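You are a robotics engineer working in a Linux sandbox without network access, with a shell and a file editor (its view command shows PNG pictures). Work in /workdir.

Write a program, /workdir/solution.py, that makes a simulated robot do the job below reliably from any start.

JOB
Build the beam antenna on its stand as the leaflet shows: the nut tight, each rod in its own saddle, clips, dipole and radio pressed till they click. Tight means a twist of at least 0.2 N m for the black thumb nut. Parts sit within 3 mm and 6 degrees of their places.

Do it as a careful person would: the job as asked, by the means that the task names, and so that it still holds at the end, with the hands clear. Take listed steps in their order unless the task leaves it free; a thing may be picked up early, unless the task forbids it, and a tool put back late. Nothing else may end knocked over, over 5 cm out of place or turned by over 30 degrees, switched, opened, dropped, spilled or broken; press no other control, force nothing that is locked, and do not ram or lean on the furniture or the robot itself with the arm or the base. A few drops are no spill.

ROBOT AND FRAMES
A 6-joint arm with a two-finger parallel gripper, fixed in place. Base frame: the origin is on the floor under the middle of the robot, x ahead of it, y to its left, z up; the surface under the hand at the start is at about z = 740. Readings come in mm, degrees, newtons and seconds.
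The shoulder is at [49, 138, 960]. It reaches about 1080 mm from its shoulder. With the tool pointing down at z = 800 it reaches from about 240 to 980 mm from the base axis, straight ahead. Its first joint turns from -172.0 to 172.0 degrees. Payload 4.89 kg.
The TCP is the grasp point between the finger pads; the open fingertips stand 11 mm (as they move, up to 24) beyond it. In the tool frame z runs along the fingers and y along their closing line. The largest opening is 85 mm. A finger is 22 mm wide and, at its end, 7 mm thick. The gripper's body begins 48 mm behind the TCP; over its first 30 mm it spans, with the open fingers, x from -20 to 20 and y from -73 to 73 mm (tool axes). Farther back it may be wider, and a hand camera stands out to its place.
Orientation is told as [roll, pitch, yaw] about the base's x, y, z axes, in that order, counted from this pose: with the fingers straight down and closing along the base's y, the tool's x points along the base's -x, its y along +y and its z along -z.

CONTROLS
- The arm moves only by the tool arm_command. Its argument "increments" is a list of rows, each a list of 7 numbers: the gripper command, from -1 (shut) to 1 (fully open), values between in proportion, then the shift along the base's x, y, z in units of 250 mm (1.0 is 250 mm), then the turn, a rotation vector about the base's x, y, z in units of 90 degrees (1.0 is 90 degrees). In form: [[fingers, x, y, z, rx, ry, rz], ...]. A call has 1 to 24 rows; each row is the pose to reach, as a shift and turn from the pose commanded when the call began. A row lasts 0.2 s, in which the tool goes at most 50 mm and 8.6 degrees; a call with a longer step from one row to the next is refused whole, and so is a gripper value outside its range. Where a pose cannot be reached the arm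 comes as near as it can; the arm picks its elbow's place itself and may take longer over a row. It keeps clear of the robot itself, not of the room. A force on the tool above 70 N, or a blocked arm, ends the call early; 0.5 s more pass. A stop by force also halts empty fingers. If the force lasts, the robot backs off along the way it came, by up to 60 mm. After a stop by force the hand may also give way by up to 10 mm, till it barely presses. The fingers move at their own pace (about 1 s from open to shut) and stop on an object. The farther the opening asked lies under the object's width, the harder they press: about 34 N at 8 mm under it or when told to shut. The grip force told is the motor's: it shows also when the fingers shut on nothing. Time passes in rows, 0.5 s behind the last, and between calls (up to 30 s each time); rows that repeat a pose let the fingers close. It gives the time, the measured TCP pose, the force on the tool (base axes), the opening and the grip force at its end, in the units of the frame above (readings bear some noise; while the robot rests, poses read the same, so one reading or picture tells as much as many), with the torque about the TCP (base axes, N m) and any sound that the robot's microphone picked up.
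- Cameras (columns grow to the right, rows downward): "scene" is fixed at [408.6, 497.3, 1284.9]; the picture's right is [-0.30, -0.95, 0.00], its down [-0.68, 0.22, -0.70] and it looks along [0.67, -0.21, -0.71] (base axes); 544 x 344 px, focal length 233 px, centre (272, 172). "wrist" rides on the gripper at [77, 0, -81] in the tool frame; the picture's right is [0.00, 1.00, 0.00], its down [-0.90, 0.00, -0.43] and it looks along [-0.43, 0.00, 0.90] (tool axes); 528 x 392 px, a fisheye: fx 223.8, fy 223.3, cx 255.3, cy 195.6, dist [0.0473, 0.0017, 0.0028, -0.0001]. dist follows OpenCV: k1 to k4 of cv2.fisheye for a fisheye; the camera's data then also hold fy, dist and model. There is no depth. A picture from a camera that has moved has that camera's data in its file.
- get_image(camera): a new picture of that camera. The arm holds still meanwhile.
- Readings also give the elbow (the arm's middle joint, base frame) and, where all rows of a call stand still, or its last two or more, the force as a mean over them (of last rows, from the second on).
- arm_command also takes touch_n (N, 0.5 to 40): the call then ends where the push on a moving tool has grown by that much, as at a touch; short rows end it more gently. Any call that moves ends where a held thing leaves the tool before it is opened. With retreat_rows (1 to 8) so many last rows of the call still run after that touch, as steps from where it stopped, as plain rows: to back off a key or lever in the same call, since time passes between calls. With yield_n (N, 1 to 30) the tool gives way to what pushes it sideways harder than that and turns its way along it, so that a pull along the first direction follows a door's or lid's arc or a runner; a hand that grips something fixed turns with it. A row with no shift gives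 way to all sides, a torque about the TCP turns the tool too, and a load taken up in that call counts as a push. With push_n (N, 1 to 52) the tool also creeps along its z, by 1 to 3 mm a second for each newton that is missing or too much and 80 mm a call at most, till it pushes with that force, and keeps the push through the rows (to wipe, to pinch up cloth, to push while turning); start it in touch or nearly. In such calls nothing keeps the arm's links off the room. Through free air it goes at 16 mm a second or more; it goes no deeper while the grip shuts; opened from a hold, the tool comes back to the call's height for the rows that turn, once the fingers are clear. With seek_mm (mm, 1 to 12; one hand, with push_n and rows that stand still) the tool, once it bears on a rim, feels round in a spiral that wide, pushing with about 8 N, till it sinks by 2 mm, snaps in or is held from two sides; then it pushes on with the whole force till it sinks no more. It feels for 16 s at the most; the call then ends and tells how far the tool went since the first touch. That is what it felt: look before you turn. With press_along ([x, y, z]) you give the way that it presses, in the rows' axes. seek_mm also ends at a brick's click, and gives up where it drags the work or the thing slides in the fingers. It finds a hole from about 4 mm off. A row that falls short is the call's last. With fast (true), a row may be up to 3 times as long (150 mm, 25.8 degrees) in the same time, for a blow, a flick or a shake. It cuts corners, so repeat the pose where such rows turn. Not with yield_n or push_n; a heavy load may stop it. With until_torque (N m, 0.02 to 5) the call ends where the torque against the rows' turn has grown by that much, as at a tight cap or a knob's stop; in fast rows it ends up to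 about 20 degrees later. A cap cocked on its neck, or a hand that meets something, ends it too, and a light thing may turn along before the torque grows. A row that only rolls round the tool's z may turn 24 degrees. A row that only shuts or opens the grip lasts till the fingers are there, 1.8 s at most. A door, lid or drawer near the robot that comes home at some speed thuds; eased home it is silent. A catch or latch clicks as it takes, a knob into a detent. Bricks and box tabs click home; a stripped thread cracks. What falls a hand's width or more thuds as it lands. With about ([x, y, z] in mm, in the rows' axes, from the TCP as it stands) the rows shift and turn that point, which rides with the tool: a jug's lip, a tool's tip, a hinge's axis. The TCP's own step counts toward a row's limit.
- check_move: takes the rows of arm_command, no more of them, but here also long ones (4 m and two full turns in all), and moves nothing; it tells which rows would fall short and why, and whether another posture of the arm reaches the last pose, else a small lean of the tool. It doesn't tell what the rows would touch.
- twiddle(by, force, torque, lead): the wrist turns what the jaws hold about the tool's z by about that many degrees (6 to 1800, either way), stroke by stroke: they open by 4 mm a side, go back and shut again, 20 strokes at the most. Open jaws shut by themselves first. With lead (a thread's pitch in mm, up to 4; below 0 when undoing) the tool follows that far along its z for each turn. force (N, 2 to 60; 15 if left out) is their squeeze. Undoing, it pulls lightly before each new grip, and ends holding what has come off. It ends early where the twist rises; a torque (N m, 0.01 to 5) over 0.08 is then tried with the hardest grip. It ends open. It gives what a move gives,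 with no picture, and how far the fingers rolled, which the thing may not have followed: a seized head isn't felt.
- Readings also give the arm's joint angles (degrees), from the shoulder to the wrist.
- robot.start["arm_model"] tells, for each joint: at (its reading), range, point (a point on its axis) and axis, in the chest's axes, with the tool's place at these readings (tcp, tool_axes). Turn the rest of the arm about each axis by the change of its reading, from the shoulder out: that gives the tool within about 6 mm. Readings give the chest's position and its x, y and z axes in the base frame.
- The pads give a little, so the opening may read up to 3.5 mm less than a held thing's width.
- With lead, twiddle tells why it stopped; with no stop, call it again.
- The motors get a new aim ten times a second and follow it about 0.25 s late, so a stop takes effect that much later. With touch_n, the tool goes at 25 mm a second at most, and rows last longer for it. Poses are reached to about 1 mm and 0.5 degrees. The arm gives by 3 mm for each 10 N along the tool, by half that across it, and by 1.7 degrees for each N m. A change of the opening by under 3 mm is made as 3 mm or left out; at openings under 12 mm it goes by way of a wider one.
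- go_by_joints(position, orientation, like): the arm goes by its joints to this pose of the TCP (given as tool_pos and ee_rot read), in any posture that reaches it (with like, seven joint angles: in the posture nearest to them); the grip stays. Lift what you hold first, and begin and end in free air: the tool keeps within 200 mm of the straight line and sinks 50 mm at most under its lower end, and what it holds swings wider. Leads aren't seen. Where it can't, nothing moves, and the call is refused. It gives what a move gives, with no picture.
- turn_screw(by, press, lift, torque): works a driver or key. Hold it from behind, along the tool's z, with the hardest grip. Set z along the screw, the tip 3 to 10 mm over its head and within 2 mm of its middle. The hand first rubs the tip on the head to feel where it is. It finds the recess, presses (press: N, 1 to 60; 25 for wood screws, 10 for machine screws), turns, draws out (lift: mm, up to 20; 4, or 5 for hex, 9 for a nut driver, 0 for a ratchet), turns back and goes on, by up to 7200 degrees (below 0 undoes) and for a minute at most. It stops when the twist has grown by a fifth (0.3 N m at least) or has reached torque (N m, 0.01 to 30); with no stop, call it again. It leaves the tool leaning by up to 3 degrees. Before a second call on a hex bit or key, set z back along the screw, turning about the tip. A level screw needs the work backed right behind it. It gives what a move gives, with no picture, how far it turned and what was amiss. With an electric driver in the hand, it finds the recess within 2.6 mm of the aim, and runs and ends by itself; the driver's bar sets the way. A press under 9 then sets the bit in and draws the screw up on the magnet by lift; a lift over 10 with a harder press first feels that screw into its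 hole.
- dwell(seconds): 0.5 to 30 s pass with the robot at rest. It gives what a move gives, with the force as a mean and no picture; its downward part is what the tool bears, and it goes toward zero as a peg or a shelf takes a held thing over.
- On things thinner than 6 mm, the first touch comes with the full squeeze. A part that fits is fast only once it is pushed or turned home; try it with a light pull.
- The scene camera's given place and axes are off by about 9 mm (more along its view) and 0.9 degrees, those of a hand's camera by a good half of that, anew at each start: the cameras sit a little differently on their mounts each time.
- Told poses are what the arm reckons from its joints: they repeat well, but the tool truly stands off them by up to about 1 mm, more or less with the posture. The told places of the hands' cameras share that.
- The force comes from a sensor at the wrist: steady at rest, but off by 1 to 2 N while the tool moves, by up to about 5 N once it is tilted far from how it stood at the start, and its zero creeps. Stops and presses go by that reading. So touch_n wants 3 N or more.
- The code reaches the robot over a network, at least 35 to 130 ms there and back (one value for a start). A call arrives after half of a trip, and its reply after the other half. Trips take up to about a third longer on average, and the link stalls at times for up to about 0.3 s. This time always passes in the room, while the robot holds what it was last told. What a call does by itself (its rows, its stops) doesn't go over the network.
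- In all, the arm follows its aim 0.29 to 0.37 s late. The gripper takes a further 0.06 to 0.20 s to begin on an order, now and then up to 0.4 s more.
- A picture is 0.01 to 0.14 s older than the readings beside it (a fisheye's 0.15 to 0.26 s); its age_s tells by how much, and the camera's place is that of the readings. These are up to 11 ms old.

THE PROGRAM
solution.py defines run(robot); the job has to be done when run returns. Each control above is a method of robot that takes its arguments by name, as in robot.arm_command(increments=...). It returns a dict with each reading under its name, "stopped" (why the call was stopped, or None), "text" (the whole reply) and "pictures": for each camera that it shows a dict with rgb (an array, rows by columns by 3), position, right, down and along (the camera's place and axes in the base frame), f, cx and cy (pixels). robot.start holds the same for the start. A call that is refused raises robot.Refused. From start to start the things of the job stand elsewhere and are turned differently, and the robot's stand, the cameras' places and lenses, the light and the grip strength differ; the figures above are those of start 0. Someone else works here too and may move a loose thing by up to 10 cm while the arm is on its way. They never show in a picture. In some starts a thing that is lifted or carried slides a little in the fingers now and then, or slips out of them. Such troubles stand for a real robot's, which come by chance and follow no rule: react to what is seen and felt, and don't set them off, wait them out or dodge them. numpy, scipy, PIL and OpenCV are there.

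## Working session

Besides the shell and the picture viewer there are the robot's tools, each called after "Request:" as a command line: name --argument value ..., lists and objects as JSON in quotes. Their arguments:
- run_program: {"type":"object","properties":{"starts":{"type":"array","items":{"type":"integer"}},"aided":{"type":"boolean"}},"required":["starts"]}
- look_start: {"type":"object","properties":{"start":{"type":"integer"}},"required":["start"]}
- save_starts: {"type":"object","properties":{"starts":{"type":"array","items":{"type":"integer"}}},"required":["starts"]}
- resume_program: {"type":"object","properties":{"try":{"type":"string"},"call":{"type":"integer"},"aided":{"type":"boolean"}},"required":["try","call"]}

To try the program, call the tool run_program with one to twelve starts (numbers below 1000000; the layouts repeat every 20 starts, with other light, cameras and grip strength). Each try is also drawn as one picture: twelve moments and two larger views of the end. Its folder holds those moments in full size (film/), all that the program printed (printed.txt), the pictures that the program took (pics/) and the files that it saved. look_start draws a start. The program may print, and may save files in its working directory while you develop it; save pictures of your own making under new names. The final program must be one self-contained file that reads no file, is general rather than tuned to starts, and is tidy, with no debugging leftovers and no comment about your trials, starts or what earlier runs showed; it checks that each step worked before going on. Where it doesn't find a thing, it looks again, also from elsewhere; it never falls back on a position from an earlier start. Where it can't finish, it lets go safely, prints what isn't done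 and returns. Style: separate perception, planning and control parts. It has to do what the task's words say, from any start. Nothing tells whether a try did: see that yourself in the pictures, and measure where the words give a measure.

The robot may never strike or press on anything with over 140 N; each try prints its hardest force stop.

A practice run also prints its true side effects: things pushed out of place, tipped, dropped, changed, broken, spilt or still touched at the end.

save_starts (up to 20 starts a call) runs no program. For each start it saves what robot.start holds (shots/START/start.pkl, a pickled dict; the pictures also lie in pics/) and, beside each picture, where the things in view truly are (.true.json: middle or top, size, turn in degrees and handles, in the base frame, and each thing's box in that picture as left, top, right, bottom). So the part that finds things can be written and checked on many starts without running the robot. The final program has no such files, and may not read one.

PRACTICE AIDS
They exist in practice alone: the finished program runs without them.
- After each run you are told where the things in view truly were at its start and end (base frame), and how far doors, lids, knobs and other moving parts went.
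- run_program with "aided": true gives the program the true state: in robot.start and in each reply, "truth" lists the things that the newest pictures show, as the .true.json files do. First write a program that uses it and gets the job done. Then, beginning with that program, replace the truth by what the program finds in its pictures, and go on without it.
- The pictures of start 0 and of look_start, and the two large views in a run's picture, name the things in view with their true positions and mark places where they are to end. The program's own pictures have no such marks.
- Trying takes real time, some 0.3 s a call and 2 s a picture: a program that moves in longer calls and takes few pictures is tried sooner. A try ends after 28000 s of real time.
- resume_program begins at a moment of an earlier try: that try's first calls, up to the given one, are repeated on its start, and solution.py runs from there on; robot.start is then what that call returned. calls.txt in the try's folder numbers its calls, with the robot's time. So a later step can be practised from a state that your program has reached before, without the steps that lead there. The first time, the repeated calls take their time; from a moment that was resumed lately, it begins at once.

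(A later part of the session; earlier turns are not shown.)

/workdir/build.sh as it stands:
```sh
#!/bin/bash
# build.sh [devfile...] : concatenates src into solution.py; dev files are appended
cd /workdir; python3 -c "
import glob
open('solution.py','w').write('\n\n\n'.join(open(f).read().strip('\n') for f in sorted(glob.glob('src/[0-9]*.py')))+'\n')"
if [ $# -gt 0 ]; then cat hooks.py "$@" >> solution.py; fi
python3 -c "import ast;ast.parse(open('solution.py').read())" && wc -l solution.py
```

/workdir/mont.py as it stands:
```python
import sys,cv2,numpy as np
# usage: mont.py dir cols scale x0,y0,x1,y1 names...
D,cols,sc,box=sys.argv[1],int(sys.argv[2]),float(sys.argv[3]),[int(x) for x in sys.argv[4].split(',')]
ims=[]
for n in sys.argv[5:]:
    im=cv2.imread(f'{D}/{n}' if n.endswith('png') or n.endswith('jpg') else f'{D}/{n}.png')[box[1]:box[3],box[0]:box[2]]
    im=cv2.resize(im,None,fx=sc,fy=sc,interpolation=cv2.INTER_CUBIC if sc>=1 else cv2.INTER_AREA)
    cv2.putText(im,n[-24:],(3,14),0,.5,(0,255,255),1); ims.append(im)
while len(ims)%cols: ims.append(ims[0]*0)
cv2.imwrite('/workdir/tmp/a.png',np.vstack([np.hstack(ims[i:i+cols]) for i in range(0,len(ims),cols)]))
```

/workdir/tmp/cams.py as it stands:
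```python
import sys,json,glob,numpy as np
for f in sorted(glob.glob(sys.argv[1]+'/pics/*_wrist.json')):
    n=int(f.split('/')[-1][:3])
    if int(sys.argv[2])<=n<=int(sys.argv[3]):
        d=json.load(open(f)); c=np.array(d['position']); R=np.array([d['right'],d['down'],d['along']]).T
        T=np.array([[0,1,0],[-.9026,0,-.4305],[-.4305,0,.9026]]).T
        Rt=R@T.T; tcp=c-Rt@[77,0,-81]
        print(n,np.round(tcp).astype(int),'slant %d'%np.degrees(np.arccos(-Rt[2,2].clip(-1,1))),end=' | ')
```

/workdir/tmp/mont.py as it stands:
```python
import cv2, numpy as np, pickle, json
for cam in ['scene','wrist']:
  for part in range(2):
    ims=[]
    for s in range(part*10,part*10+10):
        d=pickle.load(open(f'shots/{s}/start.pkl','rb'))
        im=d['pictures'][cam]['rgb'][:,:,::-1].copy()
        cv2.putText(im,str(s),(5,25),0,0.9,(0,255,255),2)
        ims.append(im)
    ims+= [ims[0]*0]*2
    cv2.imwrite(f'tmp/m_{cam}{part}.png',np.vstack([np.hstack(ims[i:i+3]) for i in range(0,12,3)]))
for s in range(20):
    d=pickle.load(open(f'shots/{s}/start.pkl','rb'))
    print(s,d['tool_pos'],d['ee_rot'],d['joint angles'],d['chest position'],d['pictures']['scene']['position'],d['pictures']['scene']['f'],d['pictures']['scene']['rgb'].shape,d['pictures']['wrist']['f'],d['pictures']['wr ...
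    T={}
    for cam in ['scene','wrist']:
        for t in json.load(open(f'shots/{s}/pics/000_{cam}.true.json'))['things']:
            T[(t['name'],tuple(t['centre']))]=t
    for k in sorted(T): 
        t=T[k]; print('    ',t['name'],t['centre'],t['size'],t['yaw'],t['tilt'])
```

Request:
run_program --starts '[312,313,314,315,316,317,318,319,324,327,329,328]' --aided false

```text
start 312: the program ran to its end; ended at 1023 s after 533 calls; force stops 0; side effects: none; picture: runs/045_start312/film.png
truly, at the start (base frame, mm): antenna boom middle [762.0, 367.0, 755.0], turned -98.0 degrees; red antenna rod middle [657.0, 17.0, 759.0], turned -82.0 degrees; yellow antenna rod middle [642.0, 124.0, 759.0], turned -82.0 degrees; green antenna rod middle [663.0, -18.0, 759.0], turned -82.0 degrees; blue antenna rod middle [647.0, 88.0, 759.0], turned -82.0 degrees; purple antenna rod middle [652.0, 53.0, 759.0], turned -82.0 degrees; black thumb nut middle [687.0, 222.0, 747.0], turned 53.0 degrees; orange rod clip middle [546.0, 487.0, 747.0], turned -61.0 degrees; orange rod clip middle [590.0, 385.0, 747.0], turned -121.0 degrees; orange rod clip middle [645.0, 454.0, 747.0], turned -104.0 degrees; orange rod clip middle [569.0, 321.0, 747.0], turned -79.0 degrees; orange rod clip middle [577.0, 210.0, 747.0], turned -100.0 degrees; white dipole block middle [872.0, -67.0, 750.0], turned -98.0 degrees; teal link radio middle [881.0, 51.0, 773.0], turned -83.0 degrees; rod rest middle [652.0, 52.0, 750.0], turned -82.0 degrees; plug stand middle [881.0, 51.0, 748.0], turned -83.0 degrees
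truly, at the end (base frame, mm): antenna boom middle [670.0, 340.0, 809.0], turned -90.0 degrees; red antenna rod middle [671.0, 490.0, 814.0], turned -90.0 degrees; yellow antenna rod middle [671.0, 380.0, 814.0], turned -90.0 degrees; green antenna rod middle [670.0, 298.0, 814.0], turned 90.0 degrees; blue antenna rod middle [671.0, 244.0, 814.0], turned -90.0 degrees; purple antenna rod middle [671.0, 190.0, 814.0], turned -90.0 degrees; black thumb nut middle [670.0, 340.0, 816.0], turned -21.0 degrees; orange rod clip middle [670.0, 190.0, 825.0], turned -90.0 degrees; orange rod clip middle [670.0, 244.0, 825.0], turned -90.0 degrees; orange rod clip middle [670.0, 298.0, 825.0], turned -90.0 degrees; orange rod clip middle [671.0, 490.0, 825.0], turned -90.0 degrees; orange rod clip middle [670.0, 380.0, 825.0], turned -90.0 degrees; white dipole block middle [671.0, 435.0, 822.0], turned -90.0 degrees; teal link radio middle [671.0, 435.0, 849.0], turned -53.0 degrees; rod rest middle [652.0, 53.0, 750.0], turned -82.0 degrees; plug stand middle [881.0, 51.0, 748.0], turned -83.0 degrees
Setback: the boom isn't where it was seen.
Setback: stopped in row 5: the held thing left the tool.
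Setback: the green rod can't be reached: something is in the way.
Setback: the green rod can't be reached: something is in the way.
Setback: the green rod can't be reached: something is in the way.
Setback: the green rod can't be reached: something is in the way.
Setback: the green rod can't be reached: something is in the way.
The antenna is built.

start 313: the program ran to its end; ended at 810 s after 399 calls; force stops 0; side effects: none; picture: runs/045_start313/film.png
truly, at the start (base frame, mm): antenna boom middle [747.0, 351.0, 755.0], turned -88.0 degrees; red antenna rod middle [602.0, 21.0, 759.0], turned -69.0 degrees; yellow antenna rod middle [564.0, 122.0, 759.0], turned -69.0 degrees; green antenna rod middle [615.0, -13.0, 759.0], turned -69.0 degrees; blue antenna rod middle [577.0, 88.0, 759.0], turned -69.0 degrees; purple antenna rod middle [590.0, 55.0, 759.0], turned -69.0 degrees; black thumb nut middle [562.0, 489.0, 747.0], turned -130.0 degrees; orange rod clip middle [529.0, 555.0, 747.0], turned -66.0 degrees; orange rod clip middle [479.0, 547.0, 747.0], turned -63.0 degrees; orange rod clip middle [531.0, 327.0, 747.0], turned -63.0 degrees; orange rod clip middle [538.0, 244.0, 747.0], turned -84.0 degrees; orange rod clip middle [514.0, 418.0, 747.0], turned -100.0 degrees; white dipole block middle [727.0, 76.0, 750.0], turned -3.0 degrees; teal link radio middle [803.0, 49.0, 773.0], turned -97.0 degrees; rod rest middle [590.0, 54.0, 750.0], turned -69.0 degrees; plug stand middle [803.0, 49.0, 748.0], turned -97.0 degrees
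truly, at the end (base frame, mm): antenna boom middle [620.0, 390.0, 809.0], turned -90.0 degrees; red antenna rod middle [621.0, 541.0, 814.0], turned -90.0 degrees; yellow antenna rod middle [621.0, 431.0, 814.0], turned -90.0 degrees; green antenna rod middle [620.0, 349.0, 814.0], turned -90.0 degrees; blue antenna rod middle [620.0, 295.0, 814.0], turned -90.0 degrees; purple antenna rod middle [620.0, 241.0, 814.0], turned -90.0 degrees; black thumb nut middle [620.0, 390.0, 816.0], turned 139.0 degrees; orange rod clip middle [620.0, 348.0, 825.0], turned -90.0 degrees; orange rod clip middle [620.0, 240.0, 825.0], turned -90.0 degrees; orange rod clip middle [620.0, 540.0, 825.0], turned 90.0 degrees; orange rod clip middle [620.0, 430.0, 825.0], turned -90.0 degrees; orange rod clip middle [620.0, 294.0, 825.0], turned -90.0 degrees; white dipole block middle [620.0, 485.0, 822.0], turned 90.0 degrees; teal link radio middle [620.0, 485.0, 849.0], turned -67.0 degrees; rod rest middle [588.0, 58.0, 750.0], turned -69.0 degrees; leaflet middle [929.0, 341.0, 873.0], turned -90.0 degrees
Setback: stopped in row 7: the held thing left the tool.
The antenna is built.

start 314: the program ran to its end; ended at 664 s after 342 calls; force stops 0; side effects: none; picture: runs/045_start314/film.png
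truly, at the start (base frame, mm): antenna boom middle [866.0, 389.0, 755.0], turned -81.0 degrees; red antenna rod middle [691.0, 190.0, 759.0], turned -100.0 degrees; yellow antenna rod middle [710.0, 296.0, 759.0], turned -100.0 degrees; green antenna rod middle [685.0, 155.0, 759.0], turned -100.0 degrees; blue antenna rod middle [704.0, 261.0, 759.0], turned -100.0 degrees; purple antenna rod middle [698.0, 225.0, 759.0], turned -100.0 degrees; black thumb nut middle [670.0, 567.0, 747.0], turned 91.0 degrees; orange rod clip middle [573.0, 627.0, 747.0], turned -94.0 degrees; orange rod clip middle [623.0, 468.0, 747.0], turned -72.0 degrees; orange rod clip middle [642.0, 414.0, 747.0], turned -81.0 degrees; orange rod clip middle [579.0, 483.0, 747.0], turned -74.0 degrees; orange rod clip middle [622.0, 364.0, 747.0], turned -74.0 degrees; white dipole block middle [949.0, 29.0, 750.0], turned 159.0 degrees; teal link radio middle [842.0, 112.0, 773.0], turned -57.0 degrees
truly, at the end (base frame, mm): antenna boom middle [720.0, 440.0, 809.0], turned -90.0 degrees; red antenna rod middle [720.0, 590.0, 814.0], turned -90.0 degrees; yellow antenna rod middle [720.0, 480.0, 814.0], turned -90.0 degrees; green antenna rod middle [720.0, 398.0, 814.0], turned -90.0 degrees; blue antenna rod middle [720.0, 344.0, 814.0], turned -90.0 degrees; purple antenna rod middle [720.0, 290.0, 814.0], turned -90.0 degrees; black thumb nut middle [720.0, 440.0, 816.0], turned 10.0 degrees; orange rod clip middle [719.0, 290.0, 825.0], turned -89.0 degrees; orange rod clip middle [720.0, 344.0, 825.0], turned -90.0 degrees; orange rod clip middle [720.0, 398.0, 825.0], turned -90.0 degrees; orange rod clip middle [720.0, 480.0, 825.0], turned -90.0 degrees; orange rod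 clip middle [720.0, 590.0, 825.0], turned -90.0 degrees; white dipole block middle [720.0, 535.0, 822.0], turned 90.0 degrees; teal link radio middle [720.0, 535.0, 849.0], turned -28.0 degrees; rod rest middle [697.0, 225.0, 750.0], turned -100.0 degrees; plug stand middle [842.0, 112.0, 748.0], turned -57.0 degrees
Setback: the nut isn't between the fingers.
The antenna is built.

start 315: the program ran to its end; ended at 1121 s after 535 calls; force stops 0; side effects: ba clip4 on the floor; picture: runs/045_start315/film.png
truly, at the start (base frame, mm): antenna boom middle [774.0, 266.0, 755.0], turned -93.0 degrees; red antenna rod middle [597.0, 44.0, 759.0], turned -76.0 degrees; yellow antenna rod middle [572.0, 149.0, 759.0], turned -76.0 degrees; green antenna rod middle [606.0, 9.0, 759.0], turned -76.0 degrees; blue antenna rod middle [580.0, 114.0, 759.0], turned -76.0 degrees; purple antenna rod middle [589.0, 79.0, 759.0], turned -76.0 degrees; black thumb nut middle [650.0, -58.0, 747.0], turned -176.0 degrees; orange rod clip middle [642.0, 430.0, 747.0], turned -68.0 degrees; orange rod clip middle [566.0, 497.0, 747.0], turned -58.0 degrees; orange rod clip middle [567.0, 448.0, 747.0], turned -87.0 degrees; orange rod clip middle [603.0, 278.0, 747.0], turned -64.0 degrees; orange rod clip middle [550.0, 278.0, 747.0], turned -71.0 degrees; white dipole block middle [837.0, -68.0, 750.0], turned 5.0 degrees; teal link radio middle [725.0, 33.0, 773.0], turned -121.0 degrees; rod rest middle [589.0, 79.0, 750.0], turned -76.0 degrees; plug stand middle [725.0, 33.0, 748.0], turned -121.0 degrees
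truly, at the end (base frame, mm): antenna boom middle [670.0, 340.0, 809.0], turned -90.0 degrees; red antenna rod middle [671.0, 489.0, 814.0], turned -90.0 degrees; yellow antenna rod middle [671.0, 380.0, 814.0], turned -91.0 degrees; green antenna rod middle [670.0, 298.0, 814.0], turned -90.0 degrees; blue antenna rod middle [669.0, 244.0, 814.0], turned -90.0 degrees; purple antenna rod middle [670.0, 190.0, 814.0], turned -90.0 degrees; black thumb nut middle [670.0, 340.0, 816.0], turned 127.0 degrees; orange rod clip middle [690.0, 120.0, 747.0], turned 157.0 degrees; orange rod clip middle [787.0, 520.0, 747.0], turned 121.0 degrees; orange rod clip middle [567.0, 448.0, 747.0], turned -87.0 degrees; orange rod clip middle [561.0, 216.0, 747.0], turned 26.0 degrees; white dipole block middle [837.0, -68.0, 750.0], turned 5.0 degrees; teal link radio middle [725.0, 33.0, 773.0], turned -121.0 degrees; leaflet middle [967.0, 301.0, 873.0], turned -91.0 degrees; plug stand middle [725.0, 33.0, 748.0], turned -121.0 degrees; rod rest middle [589.0, 79.0, 750.0], turned -76.0 degrees
Setback: the clip isn't where it was seen.
Setback: stopped in row 10: the held thing left the tool.
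Setback: the clip isn't to be seen.
Setback: the clip isn't to be seen.
Setback: the clip isn't to be seen.
Setback: the clip isn't to be seen.
Setback: the clip isn't to be seen.
Setback: the clip isn't to be seen.
Not done: clip, clip, clip, clip, clip, dipole, radio.

start 316: the program ran to its end; ended at 660 s after 337 calls; force stops 0; side effects: none; picture: runs/045_start316/film.png
truly, at the start (base frame, mm): antenna boom middle [871.0, 401.0, 755.0], turned -77.0 degrees; red antenna rod middle [709.0, 22.0, 759.0], turned -72.0 degrees; yellow antenna rod middle [676.0, 125.0, 759.0], turned -72.0 degrees; green antenna rod middle [720.0, -12.0, 759.0], turned -72.0 degrees; blue antenna rod middle [687.0, 91.0, 759.0], turned -72.0 degrees; purple antenna rod middle [698.0, 57.0, 759.0], turned -72.0 degrees; black thumb nut middle [773.0, 295.0, 747.0], turned -57.0 degrees; orange rod clip middle [660.0, 498.0, 747.0], turned -128.0 degrees; orange rod clip middle [599.0, 543.0, 747.0], turned -115.0 degrees; orange rod clip middle [654.0, 297.0, 747.0], turned -54.0 degrees; orange rod clip middle [626.0, 355.0, 747.0], turned -61.0 degrees; orange rod clip middle [578.0, 425.0, 747.0], turned -52.0 degrees; white dipole block middle [890.0, -8.0, 750.0], turned 45.0 degrees; teal link radio middle [862.0, 129.0, 773.0], turned -108.0 degrees; rod rest middle [698.0, 56.0, 750.0], turned -72.0 degrees
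truly, at the end (base frame, mm): antenna boom middle [720.0, 390.0, 809.0], turned -90.0 degrees; red antenna rod middle [719.0, 540.0, 814.0], turned -90.0 degrees; yellow antenna rod middle [720.0, 430.0, 814.0], turned -90.0 degrees; green antenna rod middle [720.0, 348.0, 814.0], turned -90.0 degrees; blue antenna rod middle [720.0, 294.0, 814.0], turned -90.0 degrees; purple antenna rod middle [720.0, 240.0, 814.0], turned -90.0 degrees; black thumb nut middle [720.0, 390.0, 816.0], turned -143.0 degrees; orange rod clip middle [720.0, 348.0, 825.0], turned -90.0 degrees; orange rod clip middle [720.0, 240.0, 825.0], turned -90.0 degrees; orange rod clip middle [719.0, 540.0, 825.0], turned 90.0 degrees; orange rod clip middle [720.0, 430.0, 825.0], turned 90.0 degrees; orange rod clip middle [720.0, 294.0, 825.0], turned -90.0 degrees; white dipole block middle [719.0, 485.0, 822.0], turned 90.0 degrees; teal link radio middle [719.0, 485.0, 849.0], turned -78.0 degrees; rod rest middle [698.0, 56.0, 750.0], turned -72.0 degrees; plug stand middle [862.0, 129.0, 748.0], turned -108.0 degrees
The antenna is built.

start 317: the program ran to its end; ended at 765 s after 372 calls; force stops 0; side effects: none; picture: runs/045_start317/film.png
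truly, at the start (base frame, mm): antenna boom middle [812.0, 295.0, 755.0], turned -77.0 degrees; red antenna rod middle [592.0, -74.0, 759.0], turned -109.0 degrees; yellow antenna rod middle [627.0, 28.0, 759.0], turned -109.0 degrees; green antenna rod middle [581.0, -108.0, 759.0], turned -109.0 degrees; blue antenna rod middle [616.0, -6.0, 759.0], turned -109.0 degrees; purple antenna rod middle [604.0, -40.0, 759.0], turned -109.0 degrees; black thumb nut middle [582.0, 194.0, 747.0], turned 92.0 degrees; orange rod clip middle [631.0, 463.0, 747.0], turned -77.0 degrees; orange rod clip middle [656.0, 383.0, 747.0], turned -115.0 degrees; orange rod clip middle [592.0, 248.0, 747.0], turned -64.0 degrees; orange rod clip middle [518.0, 255.0, 747.0], turned -76.0 degrees; orange rod clip middle [557.0, 125.0, 747.0], turned -113.0 degrees; white dipole block middle [777.0, -27.0, 750.0], turned -3.0 degrees; teal link radio middle [854.0, -17.0, 773.0], turned -117.0 degrees; rod rest middle [604.0, -41.0, 750.0], turned -109.0 degrees
truly, at the end (base frame, mm): antenna boom middle [670.0, 290.0, 809.0], turned -90.0 degrees; red antenna rod middle [671.0, 441.0, 814.0], turned -90.0 degrees; yellow antenna rod middle [670.0, 331.0, 814.0], turned -90.0 degrees; green antenna rod middle [670.0, 248.0, 814.0], turned -90.0 degrees; blue antenna rod middle [670.0, 195.0, 814.0], turned -90.0 degrees; purple antenna rod middle [669.0, 140.0, 814.0], turned -90.0 degrees; black thumb nut middle [670.0, 290.0, 816.0], turned 16.0 degrees; orange rod clip middle [670.0, 140.0, 825.0], turned -90.0 degrees; orange rod clip middle [670.0, 194.0, 825.0], turned -90.0 degrees; orange rod clip middle [670.0, 248.0, 825.0], turned 90.0 degrees; orange rod clip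 middle [671.0, 440.0, 825.0], turned -90.0 degrees; orange rod clip middle [670.0, 330.0, 825.0], turned -90.0 degrees; white dipole block middle [670.0, 385.0, 822.0], turned 90.0 degrees; teal link radio middle [670.0, 385.0, 849.0], turned -87.0 degrees; rod rest middle [605.0, -38.0, 750.0], turned -109.0 degrees; plug stand middle [854.0, -17.0, 748.0], turned -117.0 degrees
Setback: stopped in row 5: the held thing left the tool.
The antenna is built.

start 318: the program ran to its end; ended at 684 s after 342 calls; force stops 0; side effects: none; picture: runs/045_start318/film.png
truly, at the start (base frame, mm): antenna boom middle [673.0, 371.0, 755.0], turned -97.0 degrees; red antenna rod middle [500.0, -24.0, 759.0], turned -95.0 degrees; yellow antenna rod middle [509.0, 83.0, 759.0], turned -95.0 degrees; green antenna rod middle [497.0, -60.0, 759.0], turned -95.0 degrees; blue antenna rod middle [506.0, 47.0, 759.0], turned -95.0 degrees; purple antenna rod middle [503.0, 11.0, 759.0], turned -95.0 degrees; black thumb nut middle [516.0, 232.0, 747.0], turned -142.0 degrees; orange rod clip middle [566.0, 505.0, 747.0], turned -78.0 degrees; orange rod clip middle [456.0, 521.0, 747.0], turned -90.0 degrees; orange rod clip middle [436.0, 413.0, 747.0], turned -56.0 degrees; orange rod clip middle [483.0, 346.0, 747.0], turned -63.0 degrees; orange rod clip middle [454.0, 276.0, 747.0], turned -56.0 degrees; white dipole block middle [648.0, 12.0, 750.0], turned 15.0 degrees; teal link radio middle [730.0, 98.0, 773.0], turned -89.0 degrees; rod rest middle [503.0, 11.0, 750.0], turned -95.0 degrees; plug stand middle [730.0, 98.0, 748.0], turned -89.0 degrees
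truly, at the end (base frame, mm): antenna boom middle [570.0, 340.0, 809.0], turned -90.0 degrees; red antenna rod middle [570.0, 490.0, 814.0], turned -90.0 degrees; yellow antenna rod middle [570.0, 379.0, 814.0], turned -90.0 degrees; green antenna rod middle [570.0, 298.0, 814.0], turned -90.0 degrees; blue antenna rod middle [570.0, 244.0, 814.0], turned -90.0 degrees; purple antenna rod middle [570.0, 190.0, 814.0], turned -90.0 degrees; black thumb nut middle [570.0, 340.0, 816.0], turned 139.0 degrees; orange rod clip middle [570.0, 244.0, 825.0], turned -90.0 degrees; orange rod clip middle [570.0, 190.0, 825.0], turned -90.0 degrees; orange rod clip middle [570.0, 298.0, 825.0], turned -90.0 degrees; orange rod clip middle [569.0, 490.0, 825.0], turned 90.0 degrees; orange rod clip middle [570.0, 380.0, 825.0], turned -90.0 degrees; white dipole block middle [569.0, 435.0, 822.0], turned 90.0 degrees; teal link radio middle [569.0, 435.0, 849.0], turned -59.0 degrees; rod rest middle [503.0, 11.0, 750.0], turned -95.0 degrees; plug stand middle [730.0, 98.0, 748.0], turned -89.0 degrees
Setback: the blue rod doesn't go on to its seat.
The antenna is built.

start 319: the program ran to its end; ended at 716 s after 342 calls; force stops 0; side effects: none; picture: runs/045_start319/film.png
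truly, at the start (base frame, mm): antenna boom middle [834.0, 465.0, 755.0], turned -99.0 degrees; red antenna rod middle [600.0, 109.0, 759.0], turned -110.0 degrees; yellow antenna rod middle [638.0, 211.0, 759.0], turned -110.0 degrees; green antenna rod middle [588.0, 76.0, 759.0], turned -110.0 degrees; blue antenna rod middle [625.0, 177.0, 759.0], turned -110.0 degrees; purple antenna rod middle [613.0, 143.0, 759.0], turned -110.0 degrees; black thumb nut middle [721.0, 521.0, 747.0], turned -34.0 degrees; orange rod clip middle [581.0, 583.0, 747.0], turned -68.0 degrees; orange rod clip middle [519.0, 570.0, 747.0], turned -57.0 degrees; orange rod clip middle [582.0, 439.0, 747.0], turned -68.0 degrees; orange rod clip middle [571.0, 531.0, 747.0], turned -72.0 degrees; orange rod clip middle [524.0, 376.0, 747.0], turned -81.0 degrees; white dipole block middle [754.0, 355.0, 750.0], turned -4.0 degrees; teal link radio middle [798.0, 107.0, 773.0], turned -64.0 degrees; rod rest middle [612.0, 143.0, 750.0], turned -110.0 degrees; plug stand middle [798.0, 107.0, 748.0], turned -64.0 degrees
truly, at the end (base frame, mm): antenna boom middle [670.0, 440.0, 809.0], turned -90.0 degrees; red antenna rod middle [670.0, 591.0, 814.0], turned -90.0 degrees; yellow antenna rod middle [670.0, 480.0, 814.0], turned -90.0 degrees; green antenna rod middle [670.0, 399.0, 814.0], turned -90.0 degrees; blue antenna rod middle [670.0, 344.0, 814.0], turned -90.0 degrees; purple antenna rod middle [670.0, 290.0, 814.0], turned -90.0 degrees; black thumb nut middle [670.0, 440.0, 816.0], turned -121.0 degrees; orange rod clip middle [670.0, 590.0, 825.0], turned -90.0 degrees; orange rod clip middle [669.0, 290.0, 825.0], turned -90.0 degrees; orange rod clip middle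 [670.0, 480.0, 825.0], turned -90.0 degrees; orange rod clip middle [670.0, 398.0, 825.0], turned -90.0 degrees; orange rod clip middle [670.0, 344.0, 825.0], turned -90.0 degrees; white dipole block middle [670.0, 535.0, 822.0], turned -90.0 degrees; teal link radio middle [670.0, 535.0, 849.0], turned -34.0 degrees; rod rest middle [613.0, 143.0, 750.0], turned -110.0 degrees; plug stand middle [798.0, 107.0, 748.0], turned -64.0 degrees
The antenna is built.

start 324: the program ran to its end; ended at 685 s after 353 calls; force stops 0; side effects: none; picture: runs/045_start324/film.png
truly, at the start (base frame, mm): antenna boom middle [841.0, 379.0, 755.0], turned -102.0 degrees; red antenna rod middle [626.0, 173.0, 759.0], turned -116.0 degrees; yellow antenna rod middle [673.0, 271.0, 759.0], turned -116.0 degrees; green antenna rod middle [611.0, 141.0, 759.0], turned -116.0 degrees; blue antenna rod middle [657.0, 238.0, 759.0], turned -116.0 degrees; purple antenna rod middle [642.0, 206.0, 759.0], turned -116.0 degrees; black thumb nut middle [706.0, 469.0, 747.0], turned -39.0 degrees; orange rod clip middle [543.0, 535.0, 747.0], turned -66.0 degrees; orange rod clip middle [578.0, 377.0, 747.0], turned -99.0 degrees; orange rod clip middle [637.0, 470.0, 747.0], turned -85.0 degrees; orange rod clip middle [544.0, 440.0, 747.0], turned -106.0 degrees; orange rod clip middle [513.0, 328.0, 747.0], turned -92.0 degrees; white dipole block middle [773.0, 36.0, 750.0], turned 9.0 degrees; teal link radio middle [910.0, 91.0, 773.0], turned -84.0 degrees
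truly, at the end (base frame, mm): antenna boom middle [670.0, 390.0, 809.0], turned -90.0 degrees; red antenna rod middle [670.0, 541.0, 814.0], turned -90.0 degrees; yellow antenna rod middle [670.0, 431.0, 814.0], turned -90.0 degrees; green antenna rod middle [670.0, 348.0, 814.0], turned -90.0 degrees; blue antenna rod middle [671.0, 295.0, 814.0], turned -90.0 degrees; purple antenna rod middle [671.0, 240.0, 814.0], turned -90.0 degrees; black thumb nut middle [670.0, 390.0, 816.0], turned -122.0 degrees; orange rod clip middle [670.0, 430.0, 825.0], turned -90.0 degrees; orange rod clip middle [671.0, 240.0, 825.0], turned -90.0 degrees; orange rod clip middle [670.0, 294.0, 825.0], turned -90.0 degrees; orange rod clip middle [670.0, 348.0, 825.0], turned -90.0 degrees; orange rod clip middle [670.0, 540.0, 825.0], turned -90.0 degrees; white dipole block middle [670.0, 485.0, 822.0], turned 90.0 degrees; teal link radio middle [670.0, 485.0, 849.0], turned -53.0 degrees; rod rest middle [642.0, 207.0, 750.0], turned -116.0 degrees
The antenna is built.

start 327: the program ran to its end; ended at 700 s after 353 calls; force stops 0; side effects: none; picture: runs/045_start327/film.png
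truly, at the start (base frame, mm): antenna boom middle [867.0, 368.0, 755.0], turned -91.0 degrees; red antenna rod middle [697.0, -16.0, 759.0], turned -108.0 degrees; yellow antenna rod middle [730.0, 87.0, 759.0], turned -108.0 degrees; green antenna rod middle [687.0, -51.0, 759.0], turned -108.0 degrees; black thumb nut middle [747.0, 154.0, 747.0], turned -15.0 degrees; orange rod clip middle [579.0, 367.0, 747.0], turned -105.0 degrees; orange rod clip middle [594.0, 477.0, 747.0], turned -53.0 degrees; orange rod clip middle [601.0, 426.0, 747.0], turned -93.0 degrees; orange rod clip middle [543.0, 437.0, 747.0], turned -65.0 degrees; orange rod clip middle [592.0, 317.0, 747.0], turned -71.0 degrees; white dipole block middle [667.0, 232.0, 750.0], turned 111.0 degrees; rod rest middle [708.0, 17.0, 750.0], turned -108.0 degrees
truly, at the end (base frame, mm): antenna boom middle [670.0, 340.0, 809.0], turned -90.0 degrees; red antenna rod middle [671.0, 490.0, 814.0], turned -90.0 degrees; yellow antenna rod middle [670.0, 381.0, 814.0], turned -90.0 degrees; green antenna rod middle [670.0, 298.0, 814.0], turned -90.0 degrees; blue antenna rod middle [670.0, 244.0, 814.0], turned -90.0 degrees; purple antenna rod middle [671.0, 190.0, 814.0], turned -90.0 degrees; black thumb nut middle [670.0, 340.0, 816.0], turned -98.0 degrees; orange rod clip middle [670.0, 380.0, 825.0], turned -90.0 degrees; orange rod clip middle [670.0, 190.0, 825.0], turned -90.0 degrees; orange rod clip middle [670.0, 244.0, 825.0], turned -90.0 degrees; orange rod clip middle [670.0, 298.0, 825.0], turned -90.0 degrees; orange rod clip middle [670.0, 490.0, 825.0], turned -90.0 degrees; white dipole block middle [670.0, 435.0, 822.0], turned 90.0 degrees; teal link radio middle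 [670.0, 435.0, 849.0], turned -26.0 degrees; rod rest middle [709.0, 19.0, 750.0], turned -108.0 degrees; plug stand middle [831.0, 0.0, 748.0], turned -56.0 degrees
The antenna is built.

start 329: the program ran to its end; ended at 812 s after 406 calls; force stops 0; side effects: none; picture: runs/045_start329/film.png
truly, at the start (base frame, mm): antenna boom middle [876.0, 434.0, 755.0], turned -82.0 degrees; red antenna rod middle [717.0, 181.0, 759.0], turned -79.0 degrees; yellow antenna rod middle [695.0, 287.0, 759.0], turned -79.0 degrees; green antenna rod middle [724.0, 146.0, 759.0], turned -79.0 degrees; blue antenna rod middle [702.0, 252.0, 759.0], turned -79.0 degrees; purple antenna rod middle [710.0, 216.0, 759.0], turned -79.0 degrees; black thumb nut middle [779.0, 349.0, 747.0], turned -157.0 degrees; orange rod clip middle [708.0, 551.0, 747.0], turned -96.0 degrees; orange rod clip middle [649.0, 543.0, 747.0], turned -94.0 degrees; orange rod clip middle [696.0, 368.0, 747.0], turned -107.0 degrees; orange rod clip middle [617.0, 480.0, 747.0], turned -92.0 degrees; orange rod clip middle [657.0, 393.0, 747.0], turned -94.0 degrees; white dipole block middle [801.0, 14.0, 750.0], turned 151.0 degrees; teal link radio middle [919.0, 91.0, 773.0], turned -79.0 degrees; rod rest middle [710.0, 216.0, 750.0], turned -79.0 degrees
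truly, at the end (base frame, mm): antenna boom middle [770.0, 440.0, 809.0], turned -90.0 degrees; red antenna rod middle [771.0, 591.0, 814.0], turned -90.0 degrees; yellow antenna rod middle [770.0, 481.0, 814.0], turned -90.0 degrees; green antenna rod middle [771.0, 399.0, 814.0], turned -90.0 degrees; blue antenna rod middle [771.0, 345.0, 814.0], turned -90.0 degrees; purple antenna rod middle [771.0, 290.0, 814.0], turned -90.0 degrees; black thumb nut middle [770.0, 440.0, 816.0], turned 61.0 degrees; orange rod clip middle [770.0, 290.0, 825.0], turned -90.0 degrees; orange rod clip middle [770.0, 480.0, 825.0], turned -90.0 degrees; orange rod clip middle [770.0, 344.0, 825.0], turned -89.0 degrees; orange rod clip middle [770.0, 590.0, 825.0], turned -90.0 degrees; orange rod clip middle [770.0, 398.0, 825.0], turned -90.0 degrees; white dipole block middle [770.0, 535.0, 822.0], turned 90.0 degrees; teal link radio middle [770.0, 535.0, 849.0], turned -50.0 degrees; rod rest middle [709.0, 217.0, 750.0], turned -79.0 degrees; plug stand middle [919.0, 91.0, 748.0], turned -79.0 degrees
Setback: the red rod slipped out.
Setback: the green rod didn't come up.
The antenna is built.

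start 328: the program ran to its end; ended at 710 s after 353 calls; force stops 0; side effects: none; picture: runs/045_start328/film.png
truly, at the start (base frame, mm): antenna boom middle [763.0, 412.0, 755.0], turned -91.0 degrees; red antenna rod middle [639.0, 209.0, 759.0], turned -98.0 degrees; yellow antenna rod middle [654.0, 316.0, 759.0], turned -98.0 degrees; green antenna rod middle [634.0, 173.0, 759.0], turned -98.0 degrees; blue antenna rod middle [649.0, 280.0, 759.0], turned -98.0 degrees; purple antenna rod middle [644.0, 244.0, 759.0], turned -98.0 degrees; black thumb nut middle [605.0, 6.0, 747.0], turned 74.0 degrees; orange rod clip middle [536.0, 546.0, 747.0], turned -112.0 degrees; orange rod clip middle [583.0, 570.0, 747.0], turned -71.0 degrees; orange rod clip middle [525.0, 440.0, 747.0], turned -77.0 degrees; orange rod clip middle [481.0, 494.0, 747.0], turned -68.0 degrees; orange rod clip middle [537.0, 287.0, 747.0], turned -128.0 degrees; white dipole block middle [666.0, 56.0, 750.0], turned -7.0 degrees; teal link radio middle [784.0, 171.0, 773.0], turned -103.0 degrees; rod rest middle [644.0, 244.0, 750.0], turned -98.0 degrees; plug stand middle [784.0, 171.0, 748.0], turned -103.0 degrees
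truly, at the end (base frame, mm): antenna boom middle [620.0, 440.0, 809.0], turned -90.0 degrees; red antenna rod middle [620.0, 590.0, 814.0], turned -90.0 degrees; yellow antenna rod middle [621.0, 480.0, 814.0], turned -90.0 degrees; green antenna rod middle [621.0, 398.0, 814.0], turned -90.0 degrees; blue antenna rod middle [621.0, 344.0, 814.0], turned -90.0 degrees; purple antenna rod middle [621.0, 290.0, 814.0], turned -90.0 degrees; black thumb nut middle [620.0, 440.0, 816.0], turned -15.0 degrees; orange rod clip middle [620.0, 344.0, 825.0], turned -90.0 degrees; orange rod clip middle [620.0, 398.0, 825.0], turned -90.0 degrees; orange rod clip middle [620.0, 480.0, 825.0], turned -90.0 degrees; orange rod clip middle [620.0, 290.0, 825.0], turned -90.0 degrees; orange rod clip middle [620.0, 590.0, 825.0], turned -90.0 degrees; white dipole block middle [620.0, 535.0, 822.0], turned 90.0 degrees; teal link radio middle [620.0, 535.0, 849.0], turned -72.0 degrees; rod rest middle [644.0, 244.0, 750.0], turned -98.0 degrees; plug stand middle [784.0, 171.0, 748.0], turned -103.0 degrees
The antenna is built.
```

```bash
cd /workdir; grep -n -i -E "left the tool|thud|heard" runs/045_start315/calls.txt | head; head -3 runs/045_start315/calls.txt | cut -c1-300; python3 tmp/cams.py runs/045_start315 200 330
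```

```text
1 1.6 s arm_command
2 1.7 s get_image
3 5.0 s arm_command
200 [648 489 887] slant 0 | 203 [549 143 832] slant 0 | 209 [648 379 861] slant 0 | 214 [647 379 886] slant 0 | 217 [583   3 831] slant 0 | 223 [646 296 860] slant 0 | 228 [646 297 886] slant 0 | 231 [558 107 832] slant 0 | 237 [647 243 860] slant 0 | 242 [647 244 886] slant 0 | 245 [612  83 831] slant 0 | 251 [694 188 861] slant 0 | 256 [694 189 887] slant 0 | 259 [549 276 819] slant 0 | 264 [ 550  186 1051] slant 0 | 266 [ 550  367 1051] slant 0 | 269 [576 288 866] slant 0 | 271 [551 359 865] slant 0 | 283 [621 433 941] slant 0 | 285 [619 244 941] slant 0 | 287 [ 547  250 1051] slant 0 | 289 [ 547  430 1051] slant 0 | 291 [ 658  340 1051] slant 0 | 293 [ 536  -12 1051] slant 0 | 295 [839 130 881] slant 0 | 297 [838 178 880] slant 0 | 300 [851 144 881] slant 0 | 304 [885 132 880] slant 0 | 307 [ 536  387 1051] slant 0 | 309 [838 335 892] slant 0 | 311 [825 379 892] slant 0 | 314 [869 392 892] slant 0 | 318 [840 371 892] slant 0 | 321 [ 746  317 1051] slant 0 | 323 [ 746  -13 1051] slant 0 | 325 [ 405  207 1052] slant 0 | 328 [ 606 -233 1051] slant 0 | 
```

View /workdir/runs/045_start315/film.png

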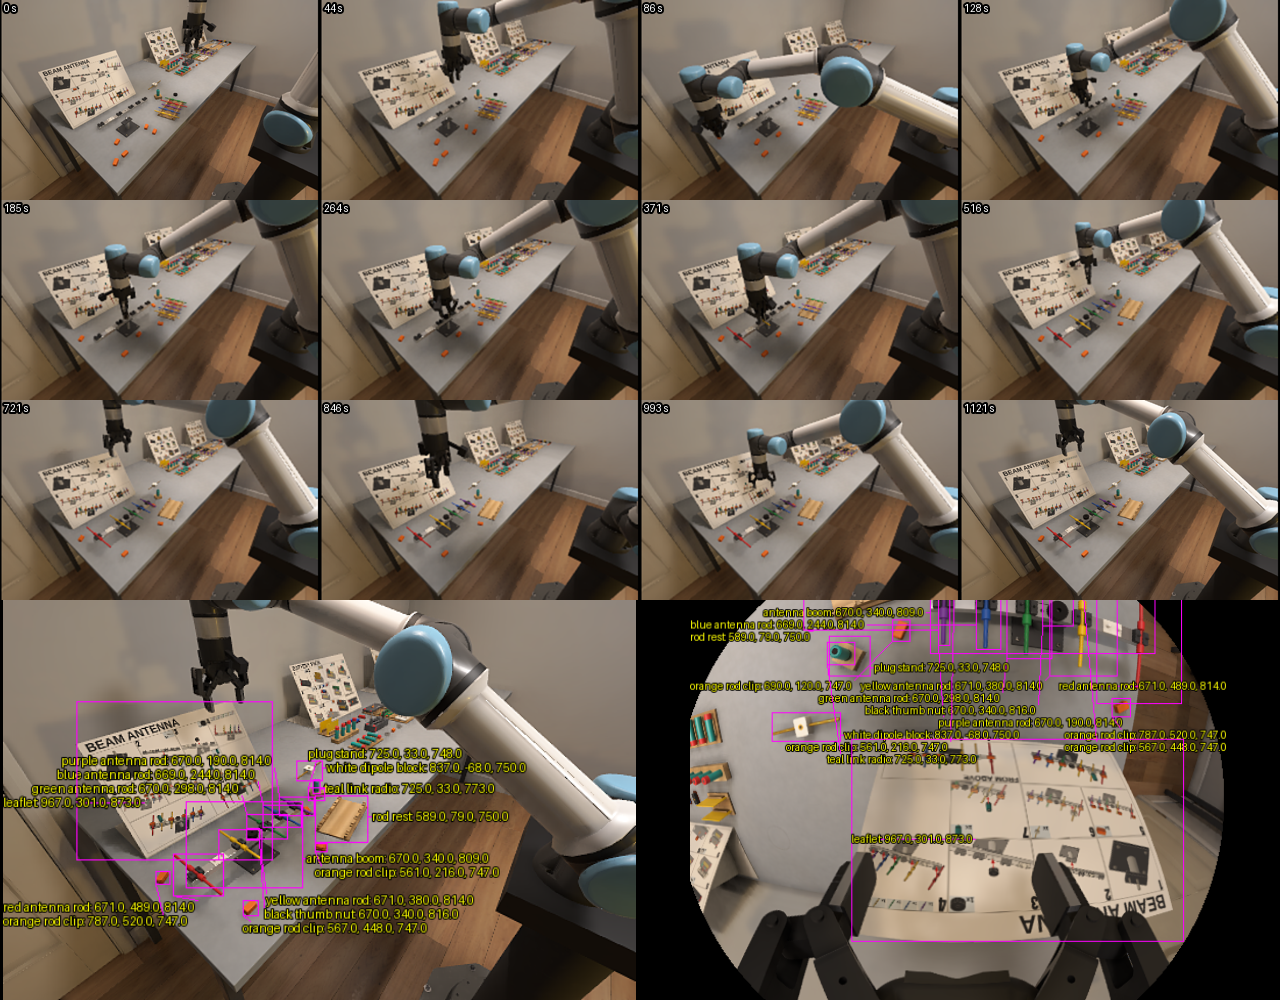

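```bash
cd /workdir && python3 mont.py runs/045_start315/pics 3 1 0,0,528,392 259_wrist 264_wrist 266_wrist 269_wrist 271_wrist 283_wrist 285_wrist 287_wrist 289_wrist; sed -n '255,290p' runs/045_start315/calls.txt | tr '\n' ';'; cat res.sh; cat tmp/none.py; sed -n 80,140p hooks.py
```

```text
255 511.6 s arm_command;256 511.6 s get_image;257 515.7 s arm_command;258 515.7 s get_image;259 520.4 s arm_command;260 525.1 s arm_command;261 526.3 s arm_command;262 526.4 s get_image;263 531.8 s arm_command;264 533.9 s arm_command;265 533.9 s get_image;266 538.4 s arm_command;267 538.4 s get_image;268 542.5 s arm_command;269 542.6 s get_image;270 546.6 s arm_command;271 546.7 s get_image;272 551.4 s arm_command;273 556.0 s arm_command;274 557.3 s arm_command;275 557.4 s get_image;276 562.9 s arm_command;277 565.4 s arm_command;278 565.4 s get_image;279 569.1 s arm_command;280 569.1 s get_image;281 573.0 s arm_command;282 573.1 s get_image;283 577.3 s arm_command;284 577.3 s get_image;285 582.9 s arm_command;286 584.0 s arm_command;287 584.0 s get_image;288 588.5 s arm_command;289 588.6 s get_image;290 593.0 s arm_command;#!/bin/bash
# res.sh run call devfile : build for resume_program; devfile uses resumed(robot)
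cd /workdir; cat > tmp/_state.py <<F
def resumed(robot):
    b=Builder(robot); load_state(b,"$(cat runs/$1*/state_$2.txt)",$2); return b
F
./build.sh tmp/_state.py $3

_wrap(None,'fit_tumbled',after=lambda r,*a:_FT.__setitem__(0,r))
_wrap(Scene,'identify',after=_idd)
_wrap(Scene,'landed',after=lambda r,x,s,vs,p:log('IDENT' if r else 'not',p.kind.name,'ON SEAT',[v.n for v in vs],untwist(inverse(s.goal(p))@_LAST[0].pose),_sh(),'TRUTH',truth_of(p.kind,s.goal(p)[:3,3])))
_B=[None]
_wrap(Builder,'build',lambda b:_B.__setitem__(0,b))
_wrap(Surveyor,'hunt',lambda s,p:(log('HUNT',p.kind.name,p.lost_at),save_state(_B[0]) if _B[0] else 0))
_wrap(Hand,'drag',lambda s,p,w:log('DRAG',p.kind.name,P(p.pose),H(w.start),(w.end-w.start)[:2,3],'w %.0f'%w.width,'slide' if w.landing is w.end else 'above'))
Part.sit=lambda p:setattr(p,"mounted",True)
```

View /workdir/tmp/a.png

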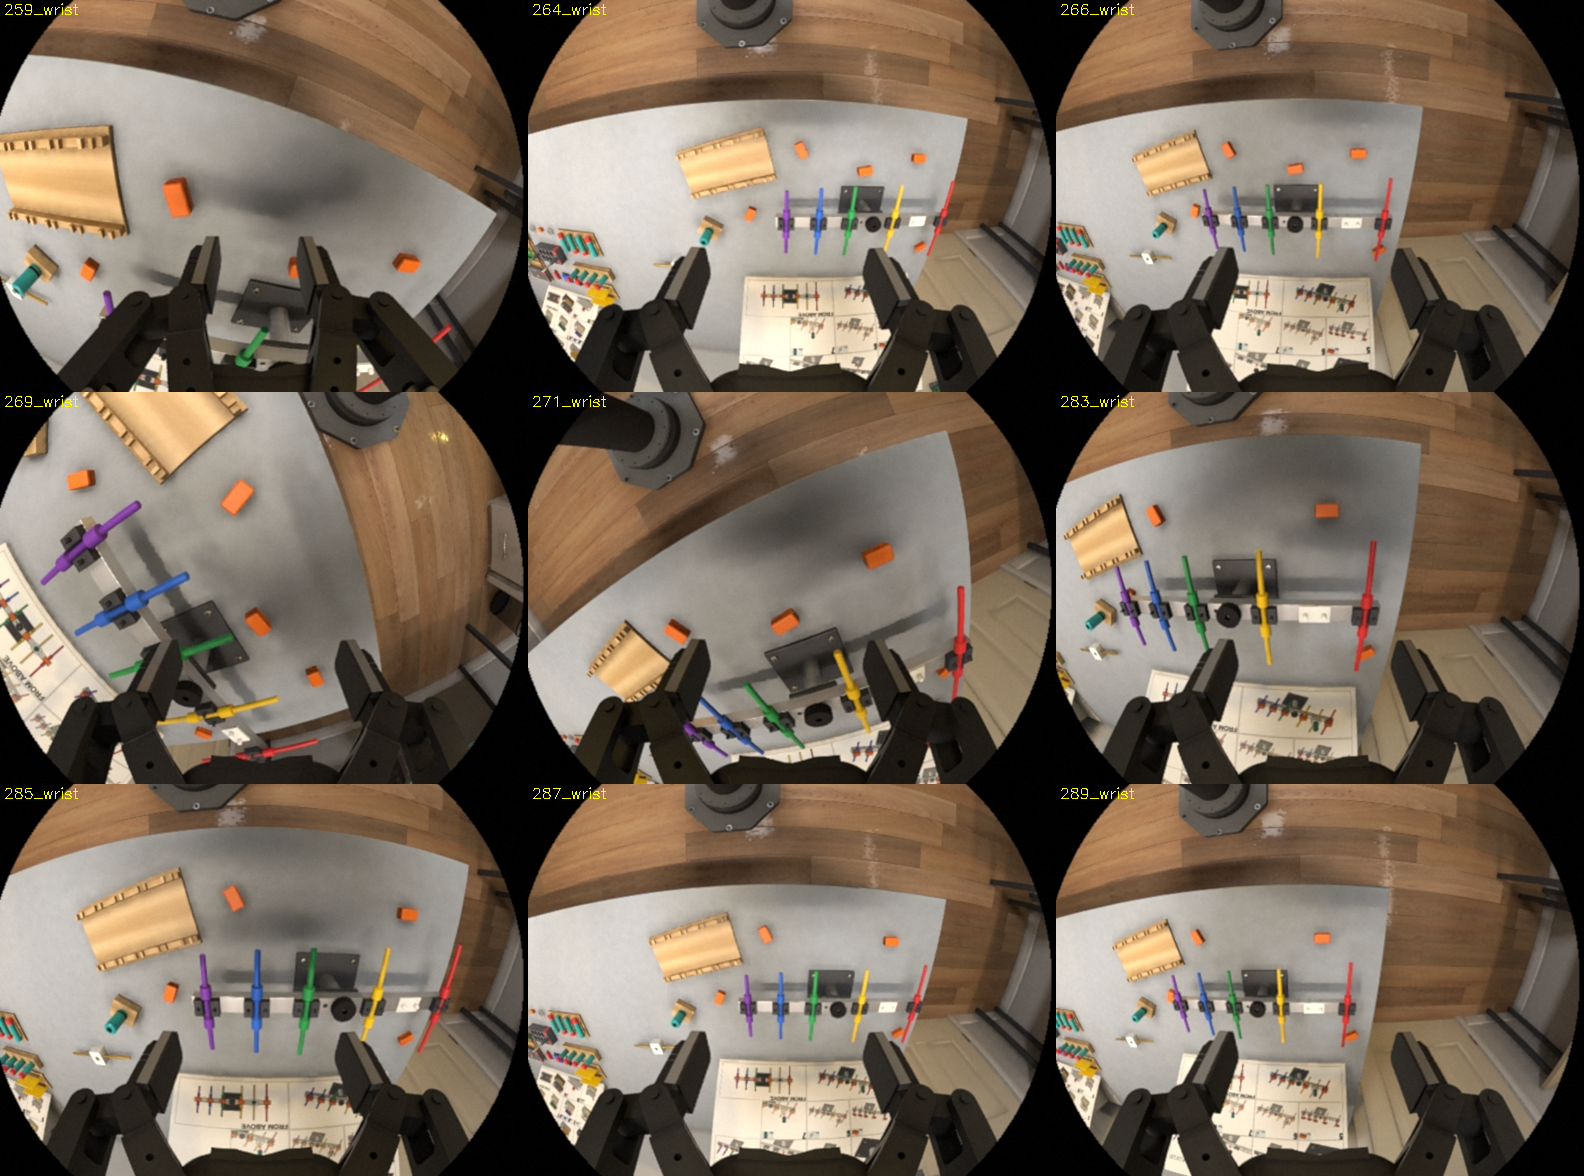

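```bash
cd /workdir && ./build.sh tmp/none.py
```

```text
2348 solution.py
```

Request:
run_program --starts '[315,312]' --aided true

```text
start 315: the program ran to its end; ended at 695 s after 356 calls; force stops 0; side effects: none; picture: runs/046_start315/film.png
truly, at the start (base frame, mm): antenna boom middle [774.0, 266.0, 755.0], turned -93.0 degrees; red antenna rod middle [597.0, 44.0, 759.0], turned -76.0 degrees; yellow antenna rod middle [572.0, 149.0, 759.0], turned -76.0 degrees; green antenna rod middle [606.0, 9.0, 759.0], turned -76.0 degrees; blue antenna rod middle [580.0, 114.0, 759.0], turned -76.0 degrees; purple antenna rod middle [589.0, 79.0, 759.0], turned -76.0 degrees; black thumb nut middle [650.0, -58.0, 747.0], turned -176.0 degrees; orange rod clip middle [642.0, 430.0, 747.0], turned -68.0 degrees; orange rod clip middle [566.0, 497.0, 747.0], turned -58.0 degrees; orange rod clip middle [567.0, 448.0, 747.0], turned -87.0 degrees; orange rod clip middle [603.0, 278.0, 747.0], turned -64.0 degrees; orange rod clip middle [550.0, 278.0, 747.0], turned -71.0 degrees; white dipole block middle [837.0, -68.0, 750.0], turned 5.0 degrees; teal link radio middle [725.0, 33.0, 773.0], turned -121.0 degrees; rod rest middle [589.0, 79.0, 750.0], turned -76.0 degrees; plug stand middle [725.0, 33.0, 748.0], turned -121.0 degrees
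truly, at the end (base frame, mm): antenna boom middle [670.0, 340.0, 809.0], turned -90.0 degrees; red antenna rod middle [670.0, 490.0, 814.0], turned -90.0 degrees; yellow antenna rod middle [670.0, 380.0, 814.0], turned -90.0 degrees; green antenna rod middle [671.0, 297.0, 814.0], turned -90.0 degrees; blue antenna rod middle [670.0, 244.0, 814.0], turned -90.0 degrees; purple antenna rod middle [671.0, 190.0, 814.0], turned -90.0 degrees; black thumb nut middle [670.0, 340.0, 816.0], turned 128.0 degrees; orange rod clip middle [671.0, 190.0, 825.0], turned 90.0 degrees; orange rod clip middle [670.0, 298.0, 825.0], turned 91.0 degrees; orange rod clip middle [671.0, 244.0, 825.0], turned -90.0 degrees; orange rod clip middle [670.0, 380.0, 825.0], turned 90.0 degrees; orange rod clip middle [669.0, 490.0, 825.0], turned -90.0 degrees; white dipole block middle [670.0, 435.0, 822.0], turned 90.0 degrees; teal link radio middle [670.0, 435.0, 849.0], turned -91.0 degrees; rod rest middle [589.0, 79.0, 750.0], turned -76.0 degrees; plug stand middle [725.0, 33.0, 748.0], turned -121.0 degrees
Setback: stopped in row 9: the held thing left the tool.
The antenna is built.

start 312: the program ran to its end; ended at 655 s after 340 calls; force stops 0; side effects: none; picture: runs/046_start312/film.png
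truly, at the start (base frame, mm): antenna boom middle [762.0, 367.0, 755.0], turned -98.0 degrees; red antenna rod middle [657.0, 17.0, 759.0], turned -82.0 degrees; yellow antenna rod middle [642.0, 124.0, 759.0], turned -82.0 degrees; green antenna rod middle [663.0, -18.0, 759.0], turned -82.0 degrees; blue antenna rod middle [647.0, 88.0, 759.0], turned -82.0 degrees; purple antenna rod middle [652.0, 53.0, 759.0], turned -82.0 degrees; black thumb nut middle [687.0, 222.0, 747.0], turned 53.0 degrees; orange rod clip middle [546.0, 487.0, 747.0], turned -61.0 degrees; orange rod clip middle [590.0, 385.0, 747.0], turned -121.0 degrees; orange rod clip middle [645.0, 454.0, 747.0], turned -104.0 degrees; orange rod clip middle [569.0, 321.0, 747.0], turned -79.0 degrees; orange rod clip middle [577.0, 210.0, 747.0], turned -100.0 degrees; white dipole block middle [872.0, -67.0, 750.0], turned -98.0 degrees; teal link radio middle [881.0, 51.0, 773.0], turned -83.0 degrees; rod rest middle [652.0, 52.0, 750.0], turned -82.0 degrees; plug stand middle [881.0, 51.0, 748.0], turned -83.0 degrees
truly, at the end (base frame, mm): antenna boom middle [670.0, 340.0, 809.0], turned -90.0 degrees; red antenna rod middle [670.0, 490.0, 814.0], turned -90.0 degrees; yellow antenna rod middle [670.0, 380.0, 814.0], turned -90.0 degrees; green antenna rod middle [671.0, 297.0, 814.0], turned -90.0 degrees; blue antenna rod middle [671.0, 243.0, 814.0], turned -89.0 degrees; purple antenna rod middle [671.0, 190.0, 814.0], turned -90.0 degrees; black thumb nut middle [670.0, 340.0, 816.0], turned -21.0 degrees; orange rod clip middle [671.0, 190.0, 825.0], turned -90.0 degrees; orange rod clip middle [670.0, 298.0, 825.0], turned -90.0 degrees; orange rod clip middle [670.0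, 244.0, 825.0], turned -90.0 degrees; orange rod clip middle [670.0, 490.0, 825.0], turned -90.0 degrees; orange rod clip middle [670.0, 380.0, 825.0], turned -90.0 degrees; white dipole block middle [670.0, 435.0, 822.0], turned -90.0 degrees; teal link radio middle [670.0, 435.0, 849.0], turned -51.0 degrees; rod rest middle [652.0, 53.0, 750.0], turned -82.0 degrees; plug stand middle [881.0, 51.0, 748.0], turned -83.0 degrees
The antenna is built.
```

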